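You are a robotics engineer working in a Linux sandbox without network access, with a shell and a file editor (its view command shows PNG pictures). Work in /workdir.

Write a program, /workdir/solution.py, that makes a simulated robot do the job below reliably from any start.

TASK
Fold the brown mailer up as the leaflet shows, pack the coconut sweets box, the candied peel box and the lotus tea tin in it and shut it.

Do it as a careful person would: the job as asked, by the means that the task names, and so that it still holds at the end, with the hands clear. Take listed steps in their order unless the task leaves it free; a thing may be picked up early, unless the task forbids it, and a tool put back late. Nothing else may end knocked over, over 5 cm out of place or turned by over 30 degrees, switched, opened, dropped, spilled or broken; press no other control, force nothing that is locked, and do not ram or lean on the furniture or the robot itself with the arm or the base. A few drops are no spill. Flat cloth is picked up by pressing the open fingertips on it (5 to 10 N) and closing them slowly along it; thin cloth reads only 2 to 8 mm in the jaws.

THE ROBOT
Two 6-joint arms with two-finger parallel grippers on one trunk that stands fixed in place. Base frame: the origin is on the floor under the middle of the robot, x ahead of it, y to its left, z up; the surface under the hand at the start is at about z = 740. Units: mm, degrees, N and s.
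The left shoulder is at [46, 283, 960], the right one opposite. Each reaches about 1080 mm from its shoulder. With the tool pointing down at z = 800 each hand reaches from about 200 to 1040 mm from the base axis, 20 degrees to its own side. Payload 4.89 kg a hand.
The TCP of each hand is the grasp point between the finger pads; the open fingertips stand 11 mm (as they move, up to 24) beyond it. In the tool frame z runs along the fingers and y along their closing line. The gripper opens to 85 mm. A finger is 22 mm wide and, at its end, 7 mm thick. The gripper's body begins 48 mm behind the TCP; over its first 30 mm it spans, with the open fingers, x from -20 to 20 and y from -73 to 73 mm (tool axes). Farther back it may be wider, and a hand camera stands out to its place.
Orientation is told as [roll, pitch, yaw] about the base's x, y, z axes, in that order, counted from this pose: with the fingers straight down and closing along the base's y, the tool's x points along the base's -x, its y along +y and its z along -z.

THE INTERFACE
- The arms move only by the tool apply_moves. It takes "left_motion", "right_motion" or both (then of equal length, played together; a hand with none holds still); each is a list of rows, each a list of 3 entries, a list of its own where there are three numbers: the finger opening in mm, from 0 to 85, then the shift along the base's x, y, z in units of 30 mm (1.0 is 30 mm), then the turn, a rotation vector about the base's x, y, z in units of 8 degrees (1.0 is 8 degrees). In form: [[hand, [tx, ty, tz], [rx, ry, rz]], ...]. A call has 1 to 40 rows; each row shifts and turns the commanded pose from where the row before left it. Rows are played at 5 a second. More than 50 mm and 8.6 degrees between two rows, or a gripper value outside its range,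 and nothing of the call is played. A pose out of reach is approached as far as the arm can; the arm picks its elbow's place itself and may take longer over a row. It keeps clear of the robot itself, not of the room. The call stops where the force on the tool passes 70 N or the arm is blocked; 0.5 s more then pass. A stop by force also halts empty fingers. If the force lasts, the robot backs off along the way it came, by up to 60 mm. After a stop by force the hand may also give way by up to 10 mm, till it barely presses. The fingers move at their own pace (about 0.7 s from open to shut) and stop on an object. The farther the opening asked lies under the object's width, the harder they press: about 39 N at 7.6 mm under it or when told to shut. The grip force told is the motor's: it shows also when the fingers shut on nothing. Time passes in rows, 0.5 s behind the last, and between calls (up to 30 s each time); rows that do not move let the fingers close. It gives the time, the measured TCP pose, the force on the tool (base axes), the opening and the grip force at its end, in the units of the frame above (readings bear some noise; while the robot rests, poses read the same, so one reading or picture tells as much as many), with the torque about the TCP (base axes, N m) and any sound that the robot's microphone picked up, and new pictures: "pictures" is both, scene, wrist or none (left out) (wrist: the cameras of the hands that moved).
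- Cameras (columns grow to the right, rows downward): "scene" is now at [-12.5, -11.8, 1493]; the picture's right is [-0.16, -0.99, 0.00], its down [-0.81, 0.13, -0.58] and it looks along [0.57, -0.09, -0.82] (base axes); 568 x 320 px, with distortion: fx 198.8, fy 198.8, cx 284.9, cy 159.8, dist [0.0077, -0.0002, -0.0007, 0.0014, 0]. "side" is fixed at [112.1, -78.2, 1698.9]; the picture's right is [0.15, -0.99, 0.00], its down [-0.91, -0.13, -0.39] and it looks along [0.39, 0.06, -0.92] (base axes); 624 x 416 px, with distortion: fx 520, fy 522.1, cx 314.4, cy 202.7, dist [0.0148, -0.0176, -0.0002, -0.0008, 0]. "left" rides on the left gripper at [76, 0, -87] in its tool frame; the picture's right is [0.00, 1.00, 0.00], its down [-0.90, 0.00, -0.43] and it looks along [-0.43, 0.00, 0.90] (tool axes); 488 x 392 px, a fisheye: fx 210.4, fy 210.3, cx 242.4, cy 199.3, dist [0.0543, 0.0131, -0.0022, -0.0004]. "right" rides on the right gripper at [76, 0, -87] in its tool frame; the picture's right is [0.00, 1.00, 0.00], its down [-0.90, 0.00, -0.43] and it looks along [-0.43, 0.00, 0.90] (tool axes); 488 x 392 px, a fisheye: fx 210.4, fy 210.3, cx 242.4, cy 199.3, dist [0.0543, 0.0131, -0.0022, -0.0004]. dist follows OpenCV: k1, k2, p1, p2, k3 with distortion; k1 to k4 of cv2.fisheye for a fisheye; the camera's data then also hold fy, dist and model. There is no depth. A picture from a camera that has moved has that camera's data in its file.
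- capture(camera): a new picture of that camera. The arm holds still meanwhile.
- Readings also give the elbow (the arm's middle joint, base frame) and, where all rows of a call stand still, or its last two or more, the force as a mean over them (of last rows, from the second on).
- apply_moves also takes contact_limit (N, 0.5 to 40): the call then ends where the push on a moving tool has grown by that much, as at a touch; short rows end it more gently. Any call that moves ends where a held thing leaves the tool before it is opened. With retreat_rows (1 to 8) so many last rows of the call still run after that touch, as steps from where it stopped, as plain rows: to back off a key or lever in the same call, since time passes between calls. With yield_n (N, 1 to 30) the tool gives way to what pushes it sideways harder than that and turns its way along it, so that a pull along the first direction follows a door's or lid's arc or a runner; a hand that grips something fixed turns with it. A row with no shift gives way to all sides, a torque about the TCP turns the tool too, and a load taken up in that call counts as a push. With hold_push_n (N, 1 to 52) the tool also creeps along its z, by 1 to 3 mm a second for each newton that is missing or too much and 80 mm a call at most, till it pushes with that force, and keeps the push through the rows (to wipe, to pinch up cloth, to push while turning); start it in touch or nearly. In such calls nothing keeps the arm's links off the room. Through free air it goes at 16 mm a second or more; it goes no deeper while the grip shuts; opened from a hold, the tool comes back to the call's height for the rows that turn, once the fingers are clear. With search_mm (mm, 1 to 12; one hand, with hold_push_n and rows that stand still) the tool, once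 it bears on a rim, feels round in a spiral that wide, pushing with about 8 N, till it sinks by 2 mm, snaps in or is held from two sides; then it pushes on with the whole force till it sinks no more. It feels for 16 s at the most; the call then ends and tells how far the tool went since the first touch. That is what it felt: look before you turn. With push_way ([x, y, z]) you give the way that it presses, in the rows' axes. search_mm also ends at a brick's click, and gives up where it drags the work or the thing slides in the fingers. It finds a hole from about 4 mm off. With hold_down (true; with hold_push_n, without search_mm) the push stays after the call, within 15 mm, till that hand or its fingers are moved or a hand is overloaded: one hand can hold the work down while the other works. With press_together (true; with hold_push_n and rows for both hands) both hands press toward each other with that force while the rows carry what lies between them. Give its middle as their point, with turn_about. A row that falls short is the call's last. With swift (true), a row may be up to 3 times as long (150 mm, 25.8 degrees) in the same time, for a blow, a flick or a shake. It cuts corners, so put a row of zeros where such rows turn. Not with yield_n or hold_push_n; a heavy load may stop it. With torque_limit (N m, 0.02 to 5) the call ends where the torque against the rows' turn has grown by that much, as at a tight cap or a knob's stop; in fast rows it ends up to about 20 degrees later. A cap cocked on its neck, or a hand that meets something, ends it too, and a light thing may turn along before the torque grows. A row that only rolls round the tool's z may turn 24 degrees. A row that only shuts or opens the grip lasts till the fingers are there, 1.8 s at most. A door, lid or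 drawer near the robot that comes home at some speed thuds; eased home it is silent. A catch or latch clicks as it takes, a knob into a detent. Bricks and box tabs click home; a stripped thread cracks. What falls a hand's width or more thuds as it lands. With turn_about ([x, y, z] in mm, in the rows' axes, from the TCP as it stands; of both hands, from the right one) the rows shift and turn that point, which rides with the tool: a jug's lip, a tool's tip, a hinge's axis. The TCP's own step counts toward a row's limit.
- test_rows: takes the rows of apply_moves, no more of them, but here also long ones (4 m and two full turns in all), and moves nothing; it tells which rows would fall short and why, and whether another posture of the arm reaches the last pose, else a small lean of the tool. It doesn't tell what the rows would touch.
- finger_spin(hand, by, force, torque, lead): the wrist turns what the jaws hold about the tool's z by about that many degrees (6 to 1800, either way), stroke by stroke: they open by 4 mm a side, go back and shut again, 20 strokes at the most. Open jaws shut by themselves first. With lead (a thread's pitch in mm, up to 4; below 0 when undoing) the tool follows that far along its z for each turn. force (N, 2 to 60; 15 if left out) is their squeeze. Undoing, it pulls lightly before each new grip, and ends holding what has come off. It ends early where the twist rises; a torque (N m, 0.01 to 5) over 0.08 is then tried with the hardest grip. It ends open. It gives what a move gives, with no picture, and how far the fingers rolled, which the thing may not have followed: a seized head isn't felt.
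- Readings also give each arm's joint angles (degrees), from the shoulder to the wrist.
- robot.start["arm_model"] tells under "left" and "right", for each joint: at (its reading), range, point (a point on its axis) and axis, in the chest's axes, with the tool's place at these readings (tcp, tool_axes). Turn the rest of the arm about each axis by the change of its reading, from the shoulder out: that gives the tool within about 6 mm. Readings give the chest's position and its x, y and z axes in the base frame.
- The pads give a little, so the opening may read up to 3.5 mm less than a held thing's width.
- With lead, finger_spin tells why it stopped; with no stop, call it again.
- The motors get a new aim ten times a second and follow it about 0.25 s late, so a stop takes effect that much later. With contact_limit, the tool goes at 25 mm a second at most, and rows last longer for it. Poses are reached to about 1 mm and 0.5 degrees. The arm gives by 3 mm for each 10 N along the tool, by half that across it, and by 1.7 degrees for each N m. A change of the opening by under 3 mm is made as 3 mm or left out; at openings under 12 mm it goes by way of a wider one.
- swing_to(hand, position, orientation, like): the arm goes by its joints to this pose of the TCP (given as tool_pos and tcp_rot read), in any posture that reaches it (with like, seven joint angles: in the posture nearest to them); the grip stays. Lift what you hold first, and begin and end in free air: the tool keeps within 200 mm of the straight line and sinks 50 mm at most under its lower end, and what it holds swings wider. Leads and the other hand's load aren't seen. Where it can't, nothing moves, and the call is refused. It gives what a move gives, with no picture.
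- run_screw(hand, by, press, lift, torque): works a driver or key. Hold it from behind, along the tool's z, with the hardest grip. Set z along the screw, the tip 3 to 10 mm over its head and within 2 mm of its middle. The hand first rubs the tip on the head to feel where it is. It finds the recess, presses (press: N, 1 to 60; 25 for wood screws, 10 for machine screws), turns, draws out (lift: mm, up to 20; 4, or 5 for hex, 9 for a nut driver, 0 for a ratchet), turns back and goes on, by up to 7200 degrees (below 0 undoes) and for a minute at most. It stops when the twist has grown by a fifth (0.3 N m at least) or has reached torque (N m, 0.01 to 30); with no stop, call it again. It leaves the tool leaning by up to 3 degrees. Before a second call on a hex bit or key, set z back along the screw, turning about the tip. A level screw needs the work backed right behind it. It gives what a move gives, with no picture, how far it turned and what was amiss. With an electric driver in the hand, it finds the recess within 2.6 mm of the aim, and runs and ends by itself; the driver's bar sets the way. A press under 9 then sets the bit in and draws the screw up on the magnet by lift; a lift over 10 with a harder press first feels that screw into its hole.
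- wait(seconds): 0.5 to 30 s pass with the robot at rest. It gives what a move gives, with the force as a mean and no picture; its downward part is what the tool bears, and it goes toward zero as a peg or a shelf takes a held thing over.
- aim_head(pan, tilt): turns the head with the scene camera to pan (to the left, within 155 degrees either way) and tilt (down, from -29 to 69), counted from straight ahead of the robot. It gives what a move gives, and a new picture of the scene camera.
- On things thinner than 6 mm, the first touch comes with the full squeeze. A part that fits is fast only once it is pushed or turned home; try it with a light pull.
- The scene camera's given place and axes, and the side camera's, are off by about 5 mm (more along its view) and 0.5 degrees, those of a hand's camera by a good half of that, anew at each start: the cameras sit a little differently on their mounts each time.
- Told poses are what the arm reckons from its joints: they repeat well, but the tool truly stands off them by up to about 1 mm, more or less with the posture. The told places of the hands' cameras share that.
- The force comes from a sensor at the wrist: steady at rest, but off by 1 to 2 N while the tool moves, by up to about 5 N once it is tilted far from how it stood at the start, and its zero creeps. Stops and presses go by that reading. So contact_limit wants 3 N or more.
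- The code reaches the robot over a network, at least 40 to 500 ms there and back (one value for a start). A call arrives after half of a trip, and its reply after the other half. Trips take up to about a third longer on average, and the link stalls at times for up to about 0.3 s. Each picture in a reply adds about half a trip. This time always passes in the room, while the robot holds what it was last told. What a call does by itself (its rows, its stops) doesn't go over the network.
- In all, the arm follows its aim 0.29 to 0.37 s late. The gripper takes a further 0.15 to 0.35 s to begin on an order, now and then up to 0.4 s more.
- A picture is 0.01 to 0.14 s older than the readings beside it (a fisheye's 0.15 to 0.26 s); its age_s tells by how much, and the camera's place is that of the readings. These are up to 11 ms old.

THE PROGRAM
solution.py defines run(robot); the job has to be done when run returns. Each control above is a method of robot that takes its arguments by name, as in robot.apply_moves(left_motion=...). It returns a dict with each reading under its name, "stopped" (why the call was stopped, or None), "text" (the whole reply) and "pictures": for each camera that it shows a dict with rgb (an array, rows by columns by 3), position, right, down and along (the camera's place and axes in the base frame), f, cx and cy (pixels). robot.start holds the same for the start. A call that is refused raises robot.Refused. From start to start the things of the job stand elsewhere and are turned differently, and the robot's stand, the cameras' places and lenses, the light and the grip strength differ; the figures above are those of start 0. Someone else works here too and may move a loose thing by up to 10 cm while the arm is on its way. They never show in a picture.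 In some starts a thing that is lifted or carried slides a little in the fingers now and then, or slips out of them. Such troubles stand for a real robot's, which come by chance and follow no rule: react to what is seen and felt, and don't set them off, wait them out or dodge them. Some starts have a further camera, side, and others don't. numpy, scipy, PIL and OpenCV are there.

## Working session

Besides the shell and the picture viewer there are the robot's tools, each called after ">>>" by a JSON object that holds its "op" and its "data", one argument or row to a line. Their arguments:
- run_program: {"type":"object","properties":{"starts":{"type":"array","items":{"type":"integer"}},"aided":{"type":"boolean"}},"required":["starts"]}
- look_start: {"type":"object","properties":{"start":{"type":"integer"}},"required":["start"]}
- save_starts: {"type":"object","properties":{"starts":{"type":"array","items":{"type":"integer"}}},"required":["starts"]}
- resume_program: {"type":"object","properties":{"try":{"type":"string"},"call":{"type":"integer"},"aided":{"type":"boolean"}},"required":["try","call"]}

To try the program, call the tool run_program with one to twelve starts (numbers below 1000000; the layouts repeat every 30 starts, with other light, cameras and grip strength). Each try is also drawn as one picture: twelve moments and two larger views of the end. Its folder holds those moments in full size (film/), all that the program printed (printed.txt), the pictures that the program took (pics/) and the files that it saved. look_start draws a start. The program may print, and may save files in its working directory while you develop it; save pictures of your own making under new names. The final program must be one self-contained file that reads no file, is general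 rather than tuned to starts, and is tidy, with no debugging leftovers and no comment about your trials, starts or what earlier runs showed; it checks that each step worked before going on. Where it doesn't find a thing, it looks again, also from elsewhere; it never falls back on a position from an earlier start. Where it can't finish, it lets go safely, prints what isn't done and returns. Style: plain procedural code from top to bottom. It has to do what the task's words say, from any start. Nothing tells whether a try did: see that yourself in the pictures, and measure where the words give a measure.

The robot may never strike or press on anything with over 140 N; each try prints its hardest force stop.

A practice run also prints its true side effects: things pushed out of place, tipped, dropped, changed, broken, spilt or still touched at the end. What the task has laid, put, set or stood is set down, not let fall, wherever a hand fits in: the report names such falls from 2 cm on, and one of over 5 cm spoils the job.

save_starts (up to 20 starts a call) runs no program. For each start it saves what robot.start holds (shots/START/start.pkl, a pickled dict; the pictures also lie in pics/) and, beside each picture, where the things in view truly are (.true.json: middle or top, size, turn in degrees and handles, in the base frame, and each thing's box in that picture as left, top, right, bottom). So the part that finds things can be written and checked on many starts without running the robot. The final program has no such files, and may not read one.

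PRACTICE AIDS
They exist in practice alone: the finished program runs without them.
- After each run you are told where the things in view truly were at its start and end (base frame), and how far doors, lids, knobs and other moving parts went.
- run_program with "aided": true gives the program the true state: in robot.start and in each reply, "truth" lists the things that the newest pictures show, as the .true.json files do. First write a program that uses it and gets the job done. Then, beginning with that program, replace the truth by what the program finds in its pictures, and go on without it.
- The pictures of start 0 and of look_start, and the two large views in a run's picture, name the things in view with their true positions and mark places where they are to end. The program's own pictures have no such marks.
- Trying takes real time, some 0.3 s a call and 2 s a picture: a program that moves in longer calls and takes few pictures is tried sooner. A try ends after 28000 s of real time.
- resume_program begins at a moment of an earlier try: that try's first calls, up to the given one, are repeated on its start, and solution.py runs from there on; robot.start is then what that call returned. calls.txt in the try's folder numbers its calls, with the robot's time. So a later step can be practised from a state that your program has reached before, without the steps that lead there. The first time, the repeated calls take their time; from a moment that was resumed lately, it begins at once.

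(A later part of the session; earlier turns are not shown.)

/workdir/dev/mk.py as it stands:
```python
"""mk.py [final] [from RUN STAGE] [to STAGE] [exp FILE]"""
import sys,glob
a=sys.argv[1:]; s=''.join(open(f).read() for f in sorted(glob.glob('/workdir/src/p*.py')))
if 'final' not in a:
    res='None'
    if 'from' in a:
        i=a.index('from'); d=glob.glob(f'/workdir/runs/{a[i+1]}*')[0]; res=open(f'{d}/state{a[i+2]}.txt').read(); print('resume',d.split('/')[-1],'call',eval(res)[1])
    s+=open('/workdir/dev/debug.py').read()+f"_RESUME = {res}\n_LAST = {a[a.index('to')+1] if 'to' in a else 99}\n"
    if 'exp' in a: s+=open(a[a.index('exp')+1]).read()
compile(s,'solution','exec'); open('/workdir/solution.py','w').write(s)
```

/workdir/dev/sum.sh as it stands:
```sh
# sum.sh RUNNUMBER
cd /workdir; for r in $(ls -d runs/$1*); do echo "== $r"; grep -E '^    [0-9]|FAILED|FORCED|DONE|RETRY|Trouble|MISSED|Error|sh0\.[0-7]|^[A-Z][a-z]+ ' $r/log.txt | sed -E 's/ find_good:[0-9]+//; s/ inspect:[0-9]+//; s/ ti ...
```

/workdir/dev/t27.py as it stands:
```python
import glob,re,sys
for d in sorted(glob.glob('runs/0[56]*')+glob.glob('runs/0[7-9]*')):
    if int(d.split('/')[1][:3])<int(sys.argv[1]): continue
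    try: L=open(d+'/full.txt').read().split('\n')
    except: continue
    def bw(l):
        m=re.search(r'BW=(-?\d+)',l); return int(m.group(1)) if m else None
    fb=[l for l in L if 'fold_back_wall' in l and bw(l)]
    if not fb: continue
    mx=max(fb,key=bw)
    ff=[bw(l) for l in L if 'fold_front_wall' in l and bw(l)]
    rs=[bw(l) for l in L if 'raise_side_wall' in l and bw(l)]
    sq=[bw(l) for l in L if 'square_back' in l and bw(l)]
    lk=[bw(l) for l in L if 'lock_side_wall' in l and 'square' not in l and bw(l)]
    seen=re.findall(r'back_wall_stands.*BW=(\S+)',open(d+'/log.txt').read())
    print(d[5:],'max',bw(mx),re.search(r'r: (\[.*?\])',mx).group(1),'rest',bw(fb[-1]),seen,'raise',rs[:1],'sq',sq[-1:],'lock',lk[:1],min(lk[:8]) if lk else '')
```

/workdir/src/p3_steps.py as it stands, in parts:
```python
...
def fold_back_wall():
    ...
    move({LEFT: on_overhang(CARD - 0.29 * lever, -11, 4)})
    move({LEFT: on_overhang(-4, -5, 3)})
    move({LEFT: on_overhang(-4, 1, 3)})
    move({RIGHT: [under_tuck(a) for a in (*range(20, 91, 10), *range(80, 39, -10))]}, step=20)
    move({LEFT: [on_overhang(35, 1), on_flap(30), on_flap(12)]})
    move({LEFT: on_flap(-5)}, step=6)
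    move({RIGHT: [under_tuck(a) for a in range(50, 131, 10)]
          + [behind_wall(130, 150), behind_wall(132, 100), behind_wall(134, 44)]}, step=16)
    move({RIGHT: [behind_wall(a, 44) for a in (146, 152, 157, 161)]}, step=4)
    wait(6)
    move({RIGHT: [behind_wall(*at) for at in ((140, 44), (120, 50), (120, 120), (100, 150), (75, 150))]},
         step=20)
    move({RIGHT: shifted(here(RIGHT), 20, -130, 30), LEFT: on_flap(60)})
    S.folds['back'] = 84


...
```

>>> {"op": "run_program", "data": {
  "starts": [84,91,83,92,93,94,95,96],
  "aided": true
}}

```text
start 84: the program ran to its end; ended at 809 s after 463 calls; force stops 0; side effects: none; picture: runs/068_start84/film.png
truly, at the start (base frame, mm): brown mailer middle [497.0, -14.0, 741.0], turned -96.0 degrees; coconut sweets box middle [672.0, 166.0, 751.0], turned -99.0 degrees; brown mailer inside top [501.0, -15.0, 743.0], turned -96.0 degrees; candied peel box middle [594.0, -336.0, 750.0], turned -134.0 degrees; lotus tea tin middle [579.0, -243.0, 752.0], turned -123.0 degrees; filter housing middle [441.0, -428.0, 807.0], turned -90.0 degrees; filter housing middle [546.0, -428.0, 807.0], turned -90.0 degrees; brown mailer left inner wall middle [516.0, 164.0, 741.0], turned to -0.0 degrees (shut 90.0, open 0.0); brown mailer left wall top middle [513.0, 135.0, 741.0], turned to -0.0 degrees (shut 90.0, open 0.0); brown mailer left back ear middle [582.0, 88.0, 741.0], turned to 0.0 degrees (shut 90.0, open 0.0); filter housing middle [651.0, -428.0, 807.0], turned -90.0 degrees; brown mailer left outer wall middle [510.0, 105.0, 741.0], turned to -0.0 degrees (shut 90.0, open 0.0); brown mailer left lid wing middle [657.0, 70.0, 741.0], turned to 0.0 degrees (shut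 90.0, open 0.0); bamboo tray middle [613.0, 416.0, 750.0], turned -90.0 degrees; drip plate middle [443.0, 351.0, 747.0], turned -90.0 degrees; brown mailer left front ear middle [435.0, 104.0, 741.0], turned to -0.0 degrees (shut 90.0, open 0.0)
truly, at the end (base frame, mm): brown mailer middle [512.0, -43.0, 741.0], turned -87.0 degrees; coconut sweets box middle [513.0, 8.0, 754.0], turned 174.0 degrees; brown mailer inside top [516.0, -43.0, 743.0], turned -87.0 degrees; candied peel box middle [516.0, -47.0, 753.0], turned 3.0 degrees; lotus tea tin middle [536.0, -96.0, 755.0], turned -114.0 degrees; brown mailer left wall top middle [507.0, 47.0, 795.0], turned to 90.4 degrees (shut 90.0, open 0.0); brown mailer right wall top middle [517.0, -133.0, 794.0], turned to 92.1 degrees (shut 90.0, open 0.0); brown mailer left lid wing middle [508.0, 38.0, 773.0], turned to 93.8 degrees (shut 90.0, open 0.0); brown mailer left outer wall middle [506.0, 50.0, 768.0], turned to 89.5 degrees (shut 90.0, open 0.0); brown mailer right lid wing middle [517.0, -124.0, 773.0], turned to 94.0 degrees (shut 90.0, open 0.0); brown mailer right outer wall middle [517.0, -137.0, 768.0], turned to 89.5 degrees (shut 90.0, open 0.0); brown mailer left inner wall middle [507.0, 43.0, 769.0], turned to 88.8 degrees (shut 90.0, open 0.0); brown mailer right inner wall middle [517.0, -129.0, 769.0], turned to 87.1 degrees (shut 90.0, open 0.0); brown mailer left back ear middle [534.0, 48.0, 766.0], turned to 89.4 degrees (shut 90.0, open 0.0); brown mailer left front ear middle [478.0, 45.0, 767.0], turned to 89.4 degrees (shut 90.0, open 0.0); brown mailer right back ear middle [544.0, -132.0, 766.0], turned to 89.4 degrees (shut 90.0, open 0.0)
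truly, parts that move: brown mailer left inner wall turns from 90 (shut) to 0 (open) degrees: -0 at the start, -0 to 109.5 on the way, 88.8 at the end; brown mailer left wall top turns from 90 (shut) to 0 (open) degrees: -0 at the start, -0.5 to 97.8 on the way, 90.4 at the end; brown mailer left back ear turns from 90 (shut) to 0 (open) degrees: 0 at the start, -33.3 to 140.9 on the way, 89.4 at the end; brown mailer left outer wall turns from 90 (shut) to 0 (open) degrees: -0 at the start, -1.9 to 90.4 on the way, 89.5 at the end; brown mailer left lid wing turns from 90 (shut) to 0 (open) degrees: 0 at the start, -3.8 to 159.2 on the way, 93.8 at the end; brown mailer left front ear turns from 90 (shut) to 0 (open) degrees: -0 at the start, -12 to 142.9 on the way, 89.4 at the end; brown mailer right lid wing turns from 90 (shut) to 0 (open) degrees: 0 at the start, 0 to 159.4 on the way, 94 at the end; brown mailer right back ear turns from 90 (shut) to 0 (open) degrees: 0 at the start, -33.3 to 141.3 on the way, 89.4 at the end

start 91: the program ran to its end; ended at 894 s after 419 calls; force stops 0; side effects: none; picture: runs/068_start91/film.png
truly, at the start (base frame, mm): brown mailer middle [538.0, 118.0, 741.0], turned -112.0 degrees; coconut sweets box middle [522.0, 372.0, 751.0], turned -133.0 degrees; brown mailer inside top [541.0, 117.0, 743.0], turned -112.0 degrees; candied peel box middle [516.0, -164.0, 750.0], turned 178.0 degrees; lotus tea tin middle [569.0, -91.0, 752.0], turned -150.0 degrees; brown mailer left inner wall middle [603.0, 285.0, 741.0], turned to -0.0 degrees (shut 90.0, open 0.0); brown mailer left wall top middle [592.0, 258.0, 741.0], turned to -0.0 degrees (shut 90.0, open 0.0); brown mailer left front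 ear middle [509.0, 249.0, 741.0], turned to -0.0 degrees (shut 90.0, open 0.0); brown mailer left outer wall middle [582.0, 230.0, 741.0], turned to -0.0 degrees (shut 90.0, open 0.0); filter housing middle [596.0, -278.0, 807.0], turned -90.0 degrees; filter housing middle [491.0, -278.0, 807.0], turned -90.0 degrees; brown mailer left back ear middle [647.0, 194.0, 741.0], turned to 0.0 degrees (shut 90.0, open 0.0); brown mailer front wall middle [468.0, 146.0, 741.0], turned to 0.0 degrees (shut 90.0, open 0.0); filter housing middle [701.0, -278.0, 807.0], turned -90.0 degrees; drip plate middle [493.0, 501.0, 747.0], turned -90.0 degrees; brown mailer right inner wall middle [472.0, -48.0, 741.0], turned to 0.0 degrees (shut 90.0, open 0.0)
truly, at the end (base frame, mm): brown mailer middle [530.0, 111.0, 741.0], turned -86.0 degrees; coconut sweets box middle [530.0, 163.0, 754.0], turned -179.0 degrees; brown mailer inside top [534.0, 111.0, 743.0], turned -86.0 degrees; candied peel box middle [534.0, 104.0, 753.0], turned -176.0 degrees; lotus tea tin middle [551.0, 58.0, 755.0], turned -148.0 degrees; brown mailer left wall top middle [524.0, 201.0, 795.0], turned to 88.1 degrees (shut 90.0, open 0.0); brown mailer right wall top middle [535.0, 21.0, 795.0], turned to 90.5 degrees (shut 90.0, open 0.0); brown mailer left lid wing middle [525.0, 192.0, 773.0], turned to 92.5 degrees (shut 90.0, open 0.0); brown mailer left outer wall middle [524.0, 204.0, 768.0], turned to 89.5 degrees (shut 90.0, open 0.0); brown mailer right lid wing middle [536.0, 31.0, 773.0], turned to 95.6 degrees (shut 90.0, open 0.0); brown mailer right outer wall middle [536.0, 18.0, 768.0], turned to 89.5 degrees (shut 90.0, open 0.0); brown mailer left inner wall middle [524.0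, 197.0, 769.0], turned to 91.2 degrees (shut 90.0, open 0.0); brown mailer right inner wall middle [535.0, 25.0, 769.0], turned to 88.7 degrees (shut 90.0, open 0.0); brown mailer left back ear middle [551.0, 203.0, 766.0], turned to 89.4 degrees (shut 90.0, open 0.0); brown mailer left front ear middle [495.0, 199.0, 767.0], turned to 89.4 degrees (shut 90.0, open 0.0); brown mailer right back ear middle [563.0, 23.0, 766.0], turned to 89.4 degrees (shut 90.0, open 0.0)
truly, parts that move: brown mailer left inner wall turns from 90 (shut) to 0 (open) degrees: -0 at the start, -0 to 105.9 on the way, 91.2 at the end; brown mailer left wall top turns from 90 (shut) to 0 (open) degrees: -0 at the start, -0.6 to 96.3 on the way, 88.1 at the end; brown mailer left front ear turns from 90 (shut) to 0 (open) degrees: -0 at the start, -11.4 to 144.6 on the way, 89.4 at the end; brown mailer left outer wall turns from 90 (shut) to 0 (open) degrees: -0 at the start, -2 to 90.5 on the way, 89.5 at the end; brown mailer left back ear turns from 90 (shut) to 0 (open) degrees: 0 at the start, -27.8 to 140 on the way, 89.4 at the end; brown mailer front wall turns from 90 (shut) to 0 (open) degrees: 0 at the start, -2.5 to 140.1 on the way, 89 at the end; brown mailer right inner wall turns from 90 (shut) to 0 (open) degrees: 0 at the start, 0 to 100.3 on the way, 88.7 at the end; brown mailer back wall turns from 90 (shut) to 0 (open) degrees: -0 at the start, -0 to 148.2 on the way, 91.4 at the end

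start 83: the program ran to its end; ended at 909 s after 422 calls; force stops 0; side effects: none; picture: runs/068_start83/film.png
truly, at the start (base frame, mm): brown mailer middle [488.0, -7.0, 741.0], turned -76.0 degrees; coconut sweets box middle [436.0, 235.0, 751.0], turned -6.0 degrees; brown mailer inside top [492.0, -6.0, 743.0], turned -76.0 degrees; candied peel box middle [487.0, -282.0, 750.0], turned -120.0 degrees; lotus tea tin middle [687.0, -229.0, 752.0], turned 28.0 degrees; filter housing middle [546.0, -378.0, 807.0], turned -90.0 degrees; filter housing middle [651.0, -378.0, 807.0], turned -90.0 degrees; filter housing middle [441.0, -378.0, 807.0], turned -90.0 degrees; brown mailer right inner wall middle [533.0, -180.0, 741.0], turned to 0.0 degrees (shut 90.0, open 0.0); brown mailer right wall top middle [525.0, -152.0, 741.0], turned to -0.0 degrees (shut 90.0, open 0.0); brown mailer left back ear middle [533.0, 119.0, 741.0], turned to 0.0 degrees (shut 90.0, open 0.0); brown mailer left lid wing middle [609.0, 128.0, 741.0], turned to 0.0 degrees (shut 90.0, open 0.0); brown mailer right outer wall middle [518.0, -123.0, 741.0], turned to -0.0 degrees (shut 90.0, open 0.0); brown mailer left outer wall middle [459.0, 109.0, 741.0], turned to -0.0 degrees (shut 90.0, open 0.0); brown mailer left wall top middle [451.0, 138.0, 741.0], turned to -0.0 degrees (shut 90.0, open 0.0); brown mailer right back ear middle [588.0, -96.0, 741.0], turned to 0.0 degrees (shut 90.0, open 0.0)
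truly, at the end (base frame, mm): brown mailer middle [513.0, 6.0, 741.0], turned -86.0 degrees; coconut sweets box middle [513.0, 58.0, 754.0], turned 0.0 degrees; brown mailer inside top [517.0, 6.0, 743.0], turned -86.0 degrees; candied peel box middle [518.0, 3.0, 753.0], turned -177.0 degrees; lotus tea tin middle [536.0, -47.0, 755.0], turned 35.0 degrees; brown mailer left wall top middle [508.0, 96.0, 794.0], turned to 91.1 degrees (shut 90.0, open 0.0); brown mailer right wall top middle [519.0, -84.0, 794.0], turned to 91.7 degrees (shut 90.0, open 0.0); brown mailer left lid wing middle [509.0, 87.0, 773.0], turned to 93.4 degrees (shut 90.0, open 0.0); brown mailer left outer wall middle [507.0, 100.0, 768.0], turned to 89.5 degrees (shut 90.0, open 0.0); brown mailer right lid wing middle [519.0, -74.0, 773.0], turned to 95.1 degrees (shut 90.0, open 0.0); brown mailer right outer wall middle [519.0, -87.0, 768.0], turned to 89.5 degrees (shut 90.0, open 0.0); brown mailer left inner wall middle [508.0, 92.0, 769.0], turned to 88.1 degrees (shut 90.0, open 0.0); brown mailer right inner wall middle [518.0, -80.0, 769.0], turned to 87.6 degrees (shut 90.0, open 0.0); brown mailer left back ear middle [535.0, 98.0, 766.0], turned to 89.4 degrees (shut 90.0, open 0.0); brown mailer right back ear middle [546.0, -82.0, 766.0], turned to 89.4 degrees (shut 90.0, open 0.0); brown mailer left front ear middle [479.0, 94.0, 767.0], turned to 89.4 degrees (shut 90.0, open 0.0)
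truly, parts that move: brown mailer right inner wall turns from 90 (shut) to 0 (open) degrees: 0 at the start, 0 to 109.4 on the way, 87.6 at the end; brown mailer right wall top turns from 90 (shut) to 0 (open) degrees: -0 at the start, -0 to 98.9 on the way, 91.7 at the end; brown mailer left back ear turns from 90 (shut) to 0 (open) degrees: 0 at the start, -25.3 to 139.9 on the way, 89.4 at the end; brown mailer left lid wing turns from 90 (shut) to 0 (open) degrees: 0 at the start, -1.4 to 158.1 on the way, 93.4 at the end; brown mailer right outer wall turns from 90 (shut) to 0 (open) degrees: -0 at the start, -2.7 to 90.4 on the way, 89.5 at the end; brown mailer left outer wall turns from 90 (shut) to 0 (open) degrees: -0 at the start, -1.4 to 90.4 on the way, 89.5 at the end; brown mailer left wall top turns from 90 (shut) to 0 (open) degrees: -0 at the start, -0.6 to 91.5 on the way, 91.1 at the end; brown mailer right back ear turns from 90 (shut) to 0 (open) degrees: 0 at the start, -25.3 to 139.7 on the way, 89.4 at the end

start 92: the program ran to its end; ended at 825 s after 434 calls; force stops 0; side effects: none; picture: runs/068_start92/film.png
truly, at the start (base frame, mm): brown mailer middle [437.0, -68.0, 741.0], turned -75.0 degrees; coconut sweets box middle [489.0, 207.0, 751.0], turned 172.0 degrees; brown mailer inside top [440.0, -67.0, 743.0], turned -75.0 degrees; candied peel box middle [515.0, -347.0, 750.0], turned -107.0 degrees; lotus tea tin middle [630.0, -291.0, 752.0], turned -49.0 degrees; filter housing middle [601.0, -428.0, 807.0], turned -90.0 degrees; filter housing middle [496.0, -428.0, 807.0], turned -90.0 degrees; brown mailer left lid wing middle [556.0, 67.0, 741.0], turned to 0.0 degrees (shut 90.0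, open 0.0); yellow end piece middle [571.0, -508.0, 747.0], turned -90.0 degrees; brown mailer left back ear middle [480.0, 58.0, 741.0], turned to 0.0 degrees (shut 90.0, open 0.0); brown mailer tuck flap middle [649.0, -12.0, 741.0], turned to -0.0 degrees (shut 90.0, open 0.0); brown mailer lid middle [581.0, -30.0, 741.0], turned to -0.0 degrees (shut 90.0, open 0.0); filter housing middle [391.0, -428.0, 807.0], turned -90.0 degrees; leaflet middle [793.0, -61.0, 873.0], turned -90.0 degrees; yellow end piece middle [481.0, -508.0, 747.0], turned -90.0 degrees; brown mailer left inner wall middle [391.0, 105.0, 741.0], turned to -0.0 degrees (shut 90.0, open 0.0)
truly, at the end (base frame, mm): brown mailer middle [510.0, -41.0, 741.0], turned -86.0 degrees; coconut sweets box middle [510.0, 12.0, 754.0], turned -178.0 degrees; brown mailer inside top [514.0, -41.0, 743.0], turned -86.0 degrees; candied peel box middle [515.0, -46.0, 753.0], turned 4.0 degrees; lotus tea tin middle [535.0, -93.0, 755.0], turned -39.0 degrees; brown mailer left wall top middle [504.0, 49.0, 795.0], turned to 89.7 degrees (shut 90.0, open 0.0); brown mailer right wall top middle [517.0, -131.0, 795.0], turned to 89.3 degrees (shut 90.0, open 0.0); brown mailer left lid wing middle [505.0, 39.0, 773.0], turned to 94.8 degrees (shut 90.0, open 0.0); brown mailer left outer wall middle [503.0, 52.0, 768.0], turned to 89.5 degrees (shut 90.0, open 0.0); brown mailer left inner wall middle [504.0, 45.0, 769.0], turned to 89.5 degrees (shut 90.0, open 0.0); brown mailer right lid wing middle [517.0, -122.0, 773.0], turned to 93.9 degrees (shut 90.0, open 0.0); brown mailer right outer wall middle [517.0, -134.0, 768.0], turned to 89.5 degrees (shut 90.0, open 0.0); brown mailer right inner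 wall middle [517.0, -127.0, 769.0], turned to 89.9 degrees (shut 90.0, open 0.0); brown mailer left back ear middle [531.0, 51.0, 766.0], turned to 89.4 degrees (shut 90.0, open 0.0); brown mailer left front ear middle [476.0, 47.0, 767.0], turned to 89.4 degrees (shut 90.0, open 0.0); brown mailer right back ear middle [544.0, -129.0, 766.0], turned to 89.4 degrees (shut 90.0, open 0.0)
truly, parts that move: brown mailer left lid wing turns from 90 (shut) to 0 (open) degrees: 0 at the start, 0 to 160.6 on the way, 94.8 at the end; brown mailer left back ear turns from 90 (shut) to 0 (open) degrees: 0 at the start, -26.1 to 142.6 on the way, 89.4 at the end; brown mailer tuck flap turns from 90 (shut) to 0 (open) degrees: -0 at the start, -0.1 to 115.7 on the way, 88.1 at the end; brown mailer lid turns from 90 (shut) to 0 (open) degrees: -0 at the start, -17.2 to 91.5 on the way, 91.4 at the end; brown mailer left inner wall turns from 90 (shut) to 0 (open) degrees: -0 at the start, -0 to 105.4 on the way, 89.5 at the end; brown mailer right lid wing turns from 90 (shut) to 0 (open) degrees: 0 at the start, 0 to 159.2 on the way, 93.9 at the end; brown mailer right back ear turns from 90 (shut) to 0 (open) degrees: 0 at the start, -26.1 to 140 on the way, 89.4 at the end; brown mailer back wall turns from 90 (shut) to 0 (open) degrees: -0 at the start, -0 to 147.3 on the way, 91.4 at the end

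start 93: the program ran to its end; ended at 771 s after 406 calls; force stops 0; side effects: none; picture: runs/068_start93/film.png
truly, at the start (base frame, mm): brown mailer middle [436.0, -34.0, 741.0], turned -87.0 degrees; coconut sweets box middle [430.0, 232.0, 751.0], turned 162.0 degrees; brown mailer inside top [440.0, -34.0, 743.0], turned -87.0 degrees; candied peel box middle [538.0, -273.0, 750.0], turned 38.0 degrees; lotus tea tin middle [631.0, -343.0, 752.0], turned -36.0 degrees; filter housing middle [601.0, -428.0, 807.0], turned -90.0 degrees; filter housing middle [496.0, -428.0, 807.0], turned -90.0 degrees; yellow end piece middle [571.0, -508.0, 747.0], turned -90.0 degrees; yellow end piece middle [481.0, -508.0, 747.0], turned -90.0 degrees; leaflet middle [784.0, -18.0, 873.0], turned -88.0 degrees; filter housing middle [391.0, -428.0, 807.0], turned -90.0 degrees; brown mailer left lid wing middle [581.0, 74.0, 741.0], turned to 0.0 degrees (shut 90.0, open 0.0); red sealing ring middle [454.0, -634.0, 760.0], turned -90.0 degrees; brown mailer left back ear middle [505.0, 80.0, 741.0], turned to 0.0 degrees (shut 90.0, open 0.0); leaflet middle [798.0, -730.0, 873.0], turned -90.0 degrees; brown mailer tuck flap middle [656.0, -24.0, 741.0], turned to -0.0 degrees (shut 90.0, open 0.0)
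truly, at the end (base frame, mm): brown mailer middle [516.0, -40.0, 741.0], turned -85.0 degrees; coconut sweets box middle [516.0, 13.0, 754.0], turned -180.0 degrees; brown mailer inside top [520.0, -40.0, 743.0], turned -85.0 degrees; candied peel box middle [519.0, -44.0, 753.0], turned 5.0 degrees; lotus tea tin middle [540.0, -92.0, 755.0], turned 35.0 degrees; brown mailer right wall top middle [524.0, -130.0, 795.0], turned to 89.4 degrees (shut 90.0, open 0.0); brown mailer left wall top middle [508.0, 49.0, 794.0], turned to 90.6 degrees (shut 90.0, open 0.0); brown mailer left lid wing middle [510.0, 40.0, 773.0], turned to 93.4 degrees (shut 90.0, open 0.0); brown mailer right lid wing middle [524.0, -121.0, 773.0], turned to 93.9 degrees (shut 90.0, open 0.0); brown mailer left outer wall middle [508.0, 53.0, 768.0], turned to 89.5 degrees (shut 90.0, open 0.0); brown mailer right outer wall middle [524.0, -134.0, 768.0], turned to 89.5 degrees (shut 90.0, open 0.0); brown mailer right inner wall middle [524.0, -126.0, 769.0], turned to 89.8 degrees (shut 90.0, open 0.0); brown mailer left inner wall middle [508.0, 46.0, 769.0], turned to 88.7 degrees (shut 90.0, open 0.0); brown mailer right back ear middle [551.0, -128.0, 766.0], turned to 89.4 degrees (shut 90.0, open 0.0); brown mailer left back ear middle [535.0, 52.0, 766.0], turned to 89.4 degrees (shut 90.0, open 0.0); brown mailer left front ear middle [480.0, 47.0, 767.0], turned to 89.4 degrees (shut 90.0, open 0.0)
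truly, parts that move: brown mailer left lid wing turns from 90 (shut) to 0 (open) degrees: 0 at the start, 0 to 158.8 on the way, 93.4 at the end; brown mailer left back ear turns from 90 (shut) to 0 (open) degrees: 0 at the start, -31.1 to 143.5 on the way, 89.4 at the end; brown mailer tuck flap turns from 90 (shut) to 0 (open) degrees: -0 at the start, -0 to 119 on the way, 88 at the end; brown mailer right lid wing turns from 90 (shut) to 0 (open) degrees: 0 at the start, 0 to 159.3 on the way, 93.9 at the end; brown mailer right back ear turns from 90 (shut) to 0 (open) degrees: 0 at the start, -31.1 to 142.1 on the way, 89.4 at the end; brown mailer lid turns from 90 (shut) to 0 (open) degrees: -0 at the start, -17.2 to 91.5 on the way, 91.5 at the end; brown mailer back wall turns from 90 (shut) to 0 (open) degrees: -0 at the start, -0 to 149.2 on the way, 91.3 at the end; brown mailer right outer wall turns from 90 (shut) to 0 (open) degrees: -0 at the start, -2.3 to 90.4 on the way, 89.5 at the end

start 94: the program ran to its end; ended at 699 s after 384 calls; force stops 0; side effects: none; picture: runs/068_start94/film.png
truly, at the start (base frame, mm): brown mailer middle [426.0, -11.0, 741.0], turned -93.0 degrees; coconut sweets box middle [383.0, 274.0, 751.0], turned 78.0 degrees; brown mailer inside top [430.0, -11.0, 743.0], turned -93.0 degrees; candied peel box middle [526.0, -206.0, 750.0], turned -59.0 degrees; lotus tea tin middle [625.0, -181.0, 752.0], turned -54.0 degrees; filter housing middle [601.0, -328.0, 807.0], turned -90.0 degrees; filter housing middle [496.0, -328.0, 807.0], turned -90.0 degrees; brown mailer right lid wing middle [570.0, -120.0, 741.0], turned to 0.0 degrees (shut 90.0, open 0.0); filter housing middle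 [391.0, -328.0, 807.0], turned -90.0 degrees; brown mailer right back ear middle [494.0, -126.0, 741.0], turned to 0.0 degrees (shut 90.0, open 0.0); yellow end piece middle [571.0, -408.0, 747.0], turned -90.0 degrees; brown mailer right inner wall middle [416.0, -189.0, 741.0], turned to 0.0 degrees (shut 90.0, open 0.0); brown mailer right wall top middle [418.0, -161.0, 741.0], turned to -0.0 degrees (shut 90.0, open 0.0); leaflet middle [792.0, 48.0, 873.0], turned -89.0 degrees; brown mailer right outer wall middle [420.0, -131.0, 741.0], turned to -0.0 degrees (shut 90.0, open 0.0); brown mailer tuck flap middle [645.0, -22.0, 741.0], turned to -0.0 degrees (shut 90.0, open 0.0)
truly, at the end (base frame, mm): brown mailer middle [510.0, 60.0, 741.0], turned -86.0 degrees; coconut sweets box middle [510.0, 113.0, 754.0], turned 0.0 degrees; brown mailer inside top [514.0, 61.0, 743.0], turned -86.0 degrees; candied peel box middle [514.0, 57.0, 753.0], turned 4.0 degrees; lotus tea tin middle [532.0, 8.0, 755.0], turned -49.0 degrees; brown mailer left wall top middle [503.0, 150.0, 794.0], turned to 93.2 degrees (shut 90.0, open 0.0); brown mailer right wall top middle [517.0, -30.0, 795.0], turned to 89.6 degrees (shut 90.0, open 0.0); brown mailer left lid wing middle [505.0, 141.0, 773.0], turned to 94.6 degrees (shut 90.0, open 0.0); brown mailer left outer wall middle [503.0, 154.0, 768.0], turned to 89.5 degrees (shut 90.0, open 0.0); brown mailer left inner wall middle [503.0, 146.0, 768.0], turned to 86.0 degrees (shut 90.0, open 0.0); brown mailer right lid wing middle [517.0, -20.0, 773.0], turned to 93.9 degrees (shut 90.0, open 0.0); brown mailer right outer wall middle [517.0, -33.0, 768.0], turned to 89.5 degrees (shut 90.0, open 0.0); brown mailer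 left back ear middle [530.0, 152.0, 766.0], turned to 89.4 degrees (shut 90.0, open 0.0); brown mailer left front ear middle [475.0, 148.0, 767.0], turned to 89.4 degrees (shut 90.0, open 0.0); brown mailer right inner wall middle [516.0, -26.0, 769.0], turned to 89.6 degrees (shut 90.0, open 0.0); brown mailer right back ear middle [544.0, -27.0, 766.0], turned to 89.4 degrees (shut 90.0, open 0.0)
truly, parts that move: brown mailer right lid wing turns from 90 (shut) to 0 (open) degrees: 0 at the start, 0 to 159.9 on the way, 93.9 at the end; brown mailer right back ear turns from 90 (shut) to 0 (open) degrees: 0 at the start, -27.4 to 140.8 on the way, 89.4 at the end; brown mailer right inner wall turns from 90 (shut) to 0 (open) degrees: 0 at the start, 0 to 105.8 on the way, 89.6 at the end; brown mailer right wall top turns from 90 (shut) to 0 (open) degrees: -0 at the start, -0 to 99.1 on the way, 89.6 at the end; brown mailer right outer wall turns from 90 (shut) to 0 (open) degrees: -0 at the start, -1.9 to 90.3 on the way, 89.5 at the end; brown mailer tuck flap turns from 90 (shut) to 0 (open) degrees: -0 at the start, -0 to 117 on the way, 88.1 at the end; brown mailer left lid wing turns from 90 (shut) to 0 (open) degrees: 0 at the start, -2.8 to 160.8 on the way, 94.6 at the end; brown mailer lid turns from 90 (shut) to 0 (open) degrees: -0 at the start, -17.9 to 91.4 on the way, 91.4 at the end

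start 95: the program ran to its end; ended at 848 s after 434 calls; force stops 0; side effects: none; picture: runs/068_start95/film.png
truly, at the start (base frame, mm): brown mailer middle [478.0, -116.0, 741.0], turned -96.0 degrees; coconut sweets box middle [617.0, 170.0, 751.0], turned 107.0 degrees; brown mailer inside top [482.0, -116.0, 743.0], turned -96.0 degrees; candied peel box middle [678.0, -331.0, 750.0], turned 175.0 degrees; lotus tea tin middle [728.0, -256.0, 752.0], turned 8.0 degrees; filter housing middle [491.0, -428.0, 807.0], turned -90.0 degrees; filter housing middle [596.0, -428.0, 807.0], turned -90.0 degrees; yellow end piece middle [491.0, -508.0, 747.0], turned -90.0 degrees; brown mailer right inner wall middle [460.0, -294.0, 741.0], turned to 0.0 degrees (shut 90.0, open 0.0); filter housing middle [701.0, -428.0, 807.0], turned -90.0 degrees; yellow end piece middle [581.0, -508.0, 747.0], turned -90.0 degrees; brown mailer right wall top middle [463.0, -265.0, 741.0], turned to 0.0 degrees (shut 90.0, open 0.0); brown mailer right outer wall middle [466.0, -235.0, 741.0], turned to -0.0 degrees (shut 90.0, open 0.0); brown mailer right back ear middle [540.0, -234.0, 741.0], turned to 0.0 degrees (shut 90.0, open 0.0); yellow end piece middle [671.0, -508.0, 747.0], turned -90.0 degrees; brown mailer right front ear middle [393.0, -218.0, 741.0], turned to -0.0 degrees (shut 90.0, open 0.0)
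truly, at the end (base frame, mm): brown mailer middle [530.0, -42.0, 741.0], turned -86.0 degrees; coconut sweets box middle [530.0, 10.0, 754.0], turned -180.0 degrees; brown mailer inside top [534.0, -42.0, 743.0], turned -86.0 degrees; candied peel box middle [536.0, -47.0, 753.0], turned -176.0 degrees; lotus tea tin middle [554.0, -94.0, 755.0], turned 15.0 degrees; brown mailer left wall top middle [524.0, 48.0, 794.0], turned to 93.8 degrees (shut 90.0, open 0.0); brown mailer right wall top middle [536.0, -132.0, 795.0], turned to 89.8 degrees (shut 90.0, open 0.0); brown mailer left lid wing middle [526.0, 38.0, 773.0], turned to 95.4 degrees (shut 90.0, open 0.0); brown mailer left outer wall middle [524.0, 51.0, 768.0], turned to 89.5 degrees (shut 90.0, open 0.0); brown mailer right lid wing middle [536.0, -123.0, 773.0], turned to 92.6 degrees (shut 90.0, open 0.0); brown mailer right outer wall middle [536.0, -136.0, 768.0], turned to 89.5 degrees (shut 90.0, open 0.0); brown mailer left inner wall middle [524.0, 44.0, 768.0], turned to 85.4 degrees (shut 90.0, open 0.0); brown mailer right inner wall middle [536.0, -129.0, 769.0], turned to 89.4 degrees (shut 90.0, open 0.0); brown mailer left back ear middle [551.0, 49.0, 766.0], turned to 89.4 degrees (shut 90.0, open 0.0); brown mailer right back ear middle [563.0, -131.0, 766.0], turned to 89.4 degrees (shut 90.0, open 0.0); brown mailer left front ear middle [496.0, 46.0, 767.0], turned to 89.4 degrees (shut 90.0, open 0.0)
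truly, parts that move: brown mailer right inner wall turns from 90 (shut) to 0 (open) degrees: 0 at the start, 0 to 109.7 on the way, 89.4 at the end; brown mailer right wall top turns from 90 (shut) to 0 (open) degrees: 0 at the start, 0 to 98.9 on the way, 89.8 at the end; brown mailer right outer wall turns from 90 (shut) to 0 (open) degrees: -0 at the start, -0 to 90.4 on the way, 89.5 at the end; brown mailer right back ear turns from 90 (shut) to 0 (open) degrees: 0 at the start, -29.1 to 142.5 on the way, 89.4 at the end; brown mailer right front ear turns from 90 (shut) to 0 (open) degrees: -0 at the start, -14.6 to 143.5 on the way, 89.4 at the end; brown mailer lid turns from 90 (shut) to 0 (open) degrees: -0 at the start, -18.3 to 91.5 on the way, 91.4 at the end; brown mailer tuck flap turns from 90 (shut) to 0 (open) degrees: -0 at the start, -0 to 117.8 on the way, 88.1 at the end; brown mailer right lid wing turns from 90 (shut) to 0 (open) degrees: 0 at the start, 0 to 157.1 on the way, 92.6 at the end

start 96: the program ran to its end; ended at 954 s after 467 calls; force stops 0; side effects: none; picture: runs/068_start96/film.png
truly, at the start (base frame, mm): brown mailer middle [481.0, 16.0, 741.0], turned -79.0 degrees; coconut sweets box middle [619.0, 238.0, 751.0], turned 33.0 degrees; brown mailer inside top [485.0, 17.0, 743.0], turned -79.0 degrees; candied peel box middle [593.0, -220.0, 750.0], turned -162.0 degrees; lotus tea tin middle [674.0, -157.0, 752.0], turned -1.0 degrees; filter housing middle [546.0, -378.0, 807.0], turned -90.0 degrees; filter housing middle [651.0, -378.0, 807.0], turned -90.0 degrees; filter housing middle [441.0, -378.0, 807.0], turned -90.0 degrees; brown mailer left lid wing middle [608.0, 144.0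, 741.0], turned to 0.0 degrees (shut 90.0, open 0.0); bamboo tray middle [613.0, 466.0, 750.0], turned -90.0 degrees; yellow end piece middle [531.0, -458.0, 747.0], turned -90.0 degrees; yellow end piece middle [621.0, -458.0, 747.0], turned -90.0 degrees; brown mailer left back ear middle [531.0, 139.0, 741.0], turned to 0.0 degrees (shut 90.0, open 0.0); brown mailer right inner wall middle [516.0, -159.0, 741.0], turned to 0.0 degrees (shut 90.0, open 0.0); yellow end piece middle [441.0, -458.0, 747.0], turned -90.0 degrees; brown mailer right wall top middle [510.0, -131.0, 741.0], turned to -0.0 degrees (shut 90.0, open 0.0)
truly, at the end (base frame, mm): brown mailer middle [513.0, 8.0, 741.0], turned -85.0 degrees; coconut sweets box middle [513.0, 62.0, 754.0], turned 2.0 degrees; brown mailer inside top [517.0, 8.0, 743.0], turned -85.0 degrees; candied peel box middle [517.0, 4.0, 753.0], turned -176.0 degrees; lotus tea tin middle [537.0, -43.0, 755.0], turned -7.0 degrees; brown mailer left wall top middle [506.0, 98.0, 794.0], turned to 92.5 degrees (shut 90.0, open 0.0); brown mailer right wall top middle [520.0, -82.0, 794.0], turned to 92.9 degrees (shut 90.0, open 0.0); brown mailer left lid wing middle [508.0, 89.0, 773.0], turned to 93.5 degrees (shut 90.0, open 0.0); brown mailer left outer wall middle [506.0, 101.0, 768.0], turned to 89.5 degrees (shut 90.0, open 0.0); brown mailer right lid wing middle [520.0, -72.0, 773.0], turned to 94.2 degrees (shut 90.0, open 0.0); brown mailer right outer wall middle [521.0, -85.0, 768.0], turned to 89.5 degrees (shut 90.0, open 0.0); brown mailer left inner wall middle [506.0, 94.0, 769.0], turned to 86.7 degrees (shut 90.0, open 0.0); brown mailer right inner wall middle [520.0, -78.0, 768.0], turned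 to 86.3 degrees (shut 90.0, open 0.0); brown mailer left back ear middle [533.0, 100.0, 766.0], turned to 89.4 degrees (shut 90.0, open 0.0); brown mailer left front ear middle [478.0, 96.0, 767.0], turned to 89.4 degrees (shut 90.0, open 0.0); brown mailer right back ear middle [548.0, -80.0, 766.0], turned to 89.4 degrees (shut 90.0, open 0.0)
truly, parts that move: brown mailer left lid wing turns from 90 (shut) to 0 (open) degrees: 0 at the start, -0.6 to 158.3 on the way, 93.5 at the end; brown mailer left back ear turns from 90 (shut) to 0 (open) degrees: 0 at the start, -30.7 to 140 on the way, 89.4 at the end; brown mailer right inner wall turns from 90 (shut) to 0 (open) degrees: 0 at the start, 0 to 98.8 on the way, 86.3 at the end; brown mailer right wall top turns from 90 (shut) to 0 (open) degrees: -0 at the start, -0 to 99 on the way, 92.9 at the end; brown mailer right back ear turns from 90 (shut) to 0 (open) degrees: 0 at the start, -30.7 to 144.2 on the way, 89.4 at the end; brown mailer right lid wing turns from 90 (shut) to 0 (open) degrees: 0 at the start, 0 to 159.7 on the way, 94.2 at the end; brown mailer lid turns from 90 (shut) to 0 (open) degrees: -0 at the start, -17.6 to 91.4 on the way, 91.4 at the end; brown mailer tuck flap turns from 90 (shut) to 0 (open) degrees: -0 at the start, -0 to 118.1 on the way, 88.1 at the end
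```

```bash
cd /workdir && H=12 sh dev/sum.sh 068; python3 dev/t27.py 68; grep -h label runs/068*/log.txt | tr '\n' ';' | cut -c1-1500; cp -r src dev/src_068
```

```text
== runs/068_start83
DONE LLW=93 RLW=95 box[1,0],1 LID (91.5, 88.0) t 908.6
== runs/068_start84
    0 MOVED 232 pick_up:1118<pack:1253 lotus t [-28.0, 53.0, 0.0] tilt 0
While trying to pack the lotus tea tin: the lotus tea tin does not sit right in the jaws.
  lotu 248 is_packed sc0.00 at[-50,65],-0 err(-186.3,245.7,0) z12 MISSED
  lotu 252 is_packed sc0.00 at[-50,-87],-0 err(-187.5,94.2,0) z12 MISSED
RETRY is_packed ('lotus tea tin',) 256 LLW=-4 box[2,0],0
  label 333 cand 0.08 at[-4, -2] low22 tilt31 MISSED
While trying to pack the candied peel box: it has slid in the fingers.
    335 t572 let_go:183 [1,-1,0][1,0,0]} g60.1,35.9 BW=89 FW=90 LLW=-4 box[2,0],0 STOP row 3 (right hand): the force on the tool changed by as much as 
  cand 346 is_packed sc0.00 at[-8,-20],-34 err(16.0,139.1,-32) z10 MISSED
  cand 350 is_packed sc0.00 at[-45,-3],-74 err(-21.4,155.9,-72) z10 MISSED
RETRY is_packed ('candied peel box',) 354 LLW=-4 box[2,0],0
DONE LLW=94 RLW=94 box[2,0],0 LID (91.5, 88.0) t 808.7
== runs/068_start91
DONE LLW=92 RLW=96 box[1,0],0 LID (91.4, 88.1) t 893.8
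== runs/068_start92
  look 116 hold_at sh0.77 moved(-0.8,0.2,0.2) err(0.1,0.1,-0.0) 
    0 MOVED 285 pick_up:1118<pack:1253 coconut [-39.0, -36.0, 0.0] tilt 0
    286 t535 pick_up:1119<pack:1253 [1,0,0][-1,0,1]} g56.1,60.7 box[0,-1],0 STOP row 6 (left hand): the force on the tool changed by as much as w
While trying to pack the coconut sweets box: the fingers came down on the coconut sweets box.
  coco 297 is_packed sc0.42 at[19,-51],-42 err(37.5,-256.5,-41) z11 MISSED
  coco 301 is_packed sc0.42 at[11,-44],-42 err(30.0,-248.9,-41) z11 MISSED
RETRY is_packed ('coconut sweets box',) 305 box[0,-1],0
DONE LLW=95 RLW=94 box[0,0],-0 LID (91.4, 88.1) t 824.6
== runs/068_start93
DONE LLW=93 RLW=94 box[-1,0],-1 LID (91.5, 88.0) t 771.0
== runs/068_start94
  look 241 carry_out sh0.78 moved(-0.3,-0.7,0.2) err(-0.5,-0.9,0.1) 
  look 305 carry_out sh0.76 moved(-0.2,-1.0,0.2) err(-0.3,-0.7,0.1) 
DONE LLW=95 RLW=94 box[0,0],-0 LID (91.4, 88.1) t 698.8
== runs/068_start95
  label 289 coco 0.63 at[-6, 0] low4 tilt1 MISSED
    0 MOVED 315 pick_up:1118<move_aside:1190 candied [-15.0, 33.0, 0.0] tilt 0
    0 MOVED 316 pick_up:1119<move_aside:1190 candied [-15.0, 35.0, 0.0] tilt 0
While trying to pack the candied peel box: the candied peel box does not sit right in the jaws.
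  cand 331 is_packed sc0.00 at[-50,-87],-10 err(-171.6,133.6,-1) z10 MISSED
  cand 335 is_packed sc0.00 at[-50,-87],-10 err(-171.6,133.6,-1) z10 MISSED
RETRY is_packed ('candied peel box',) 339 box[0,0],0
DONE LLW=95 RLW=93 box[1,0],0 LID (91.4, 88.1) t 848.0
== runs/068_start96
    0 MOVED 33 pick_up:1118<move_aside:1190 candied [26.0, -57.0, 0.0] tilt 0
    0 MOVED 34 pick_up:1119<move_aside:1190 candied [11.0, -24.0, 0.0] tilt 0
While trying to clear the work place: the candied peel box does not sit right in the jaws.
    0 MOVED 353 pack:1267 candied [-132.0, 78.0, -34.0] tilt 0
    353 t702 pack:1267 [-1,0,1][0,-1,0]} g59.7,0.0 BW=89 FW=90 box[0,-1],-0 STOP row 13 (right hand): the held thing left the tool; the commanded
While trying to pack the candied peel box: it slipped out of the fingers.
  cand 364 is_packed sc0.03 at[-38,-9],-50 err(-24.0,163.8,-50) z10 MISSED
  cand 368 is_packed sc0.01 at[-35,-10],80 err(-21.0,162.3,80) z10 MISSED
RETRY is_packed ('candied peel box',) 372 box[0,-1],0
DONE LLW=94 RLW=94 box[0,-1],0 LID (91.4, 88.1) t 953.6
20:47
068_start83 max 147 [1,-2,14] rest 86 ['84'] raise [80] sq [84] lock [82] 82
068_start84 max 150 [2,-3,14] rest 88 ['84'] raise [80] sq [86] lock [85] 85
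068_start91 max 148 [1,0,13] rest 87 ['84'] raise [79] sq [86] lock [84] 84
068_start92 max 147 [1,-2,14] rest 86 ['83'] raise [79] sq [85] lock [83] 83
068_start93 max 149 [2,-3,16] rest 87 ['84'] raise [81] sq [86] lock [84] 84
068_start94 max 148 [1,-1,14] rest 86 ['84'] raise [79] sq [85] lock [83] 82
068_start95 max 149 [2,0,15] rest 87 ['84'] raise [80] sq [86] lock [84] 84
068_start96 max 149 [2,-2,13] rest 88 ['85'] raise [81] sq [86] lock [84] 84
  label 276 lotu 0.93 at[0, 0] low0 tilt0;  label 308 coco 0.98 at[0, 0] low1 tilt0;  label 340 cand 0.97 at[0, 0] low0 tilt0;  label 269 lotu 0.90 at[0, 0] low1 tilt0;  label 301 coco 0.95 at[0, 0] low0 tilt0;  label 333 cand 0.08 at[-4, -2] low22 tilt31 MISSED;  label 381 cand 0.97 at[0, 0] low1 tilt0;  label 273 lotu 0.93 at[0, 0] low0 tilt0;  label 305 coco 0.96 at[0, 0] low0 tilt0;  label 337 cand 0.92 at[0, 0] low0 tilt0;  label 261 lotu 0.96 at[0, 0] low0 tilt0;  label 318 coco 1.00 at[0, 0] low0 tilt0;  label 352 cand 0.97 at[0, 0] low1 tilt0;  label 260 lotu 0.78 at[-1, 2] low0 tilt0;  label 292 coco 0.99 at[0, 0] low1 tilt0;  label 324 cand 0.89 at[0, 0] low0 tilt0;  label 238 lotu 0.87 at[0, 0] low0 tilt0;  label 270 coco 0.98 at[0, 0] low0 tilt0;  label 302 cand 0.77 at[0, 0] low1 tilt0;  label 257 lotu 0.88 at[0, 0] low0 tilt0;  label 289 coco 0.63 at[-6, 0] low4 tilt1 MISSED;  label 352 cand 0.96 at[0, 0] low0 tilt0;  label 277 lotu 0.87 at[0, 0] low1 tilt0;  label 309 coco 0.95 at[0, 0] low0 tilt0;  label 385 cand 0.96 at[0, 0] low0 tilt0;
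```

```bash
cd /workdir && sed -i 's/for a in (146, 152, 157, 161)/for a in (146, 152, 158, 162)/' src/p3_steps.py && python3 dev/mk.py final && python3 -m pyflakes solution.py; wc solution.py; grep -n -i -E 'truth|open\(|pickle|debug' solution.py
```

```text
 1364  8434 65050 solution.py
python3.13: No module named pyflakes
```

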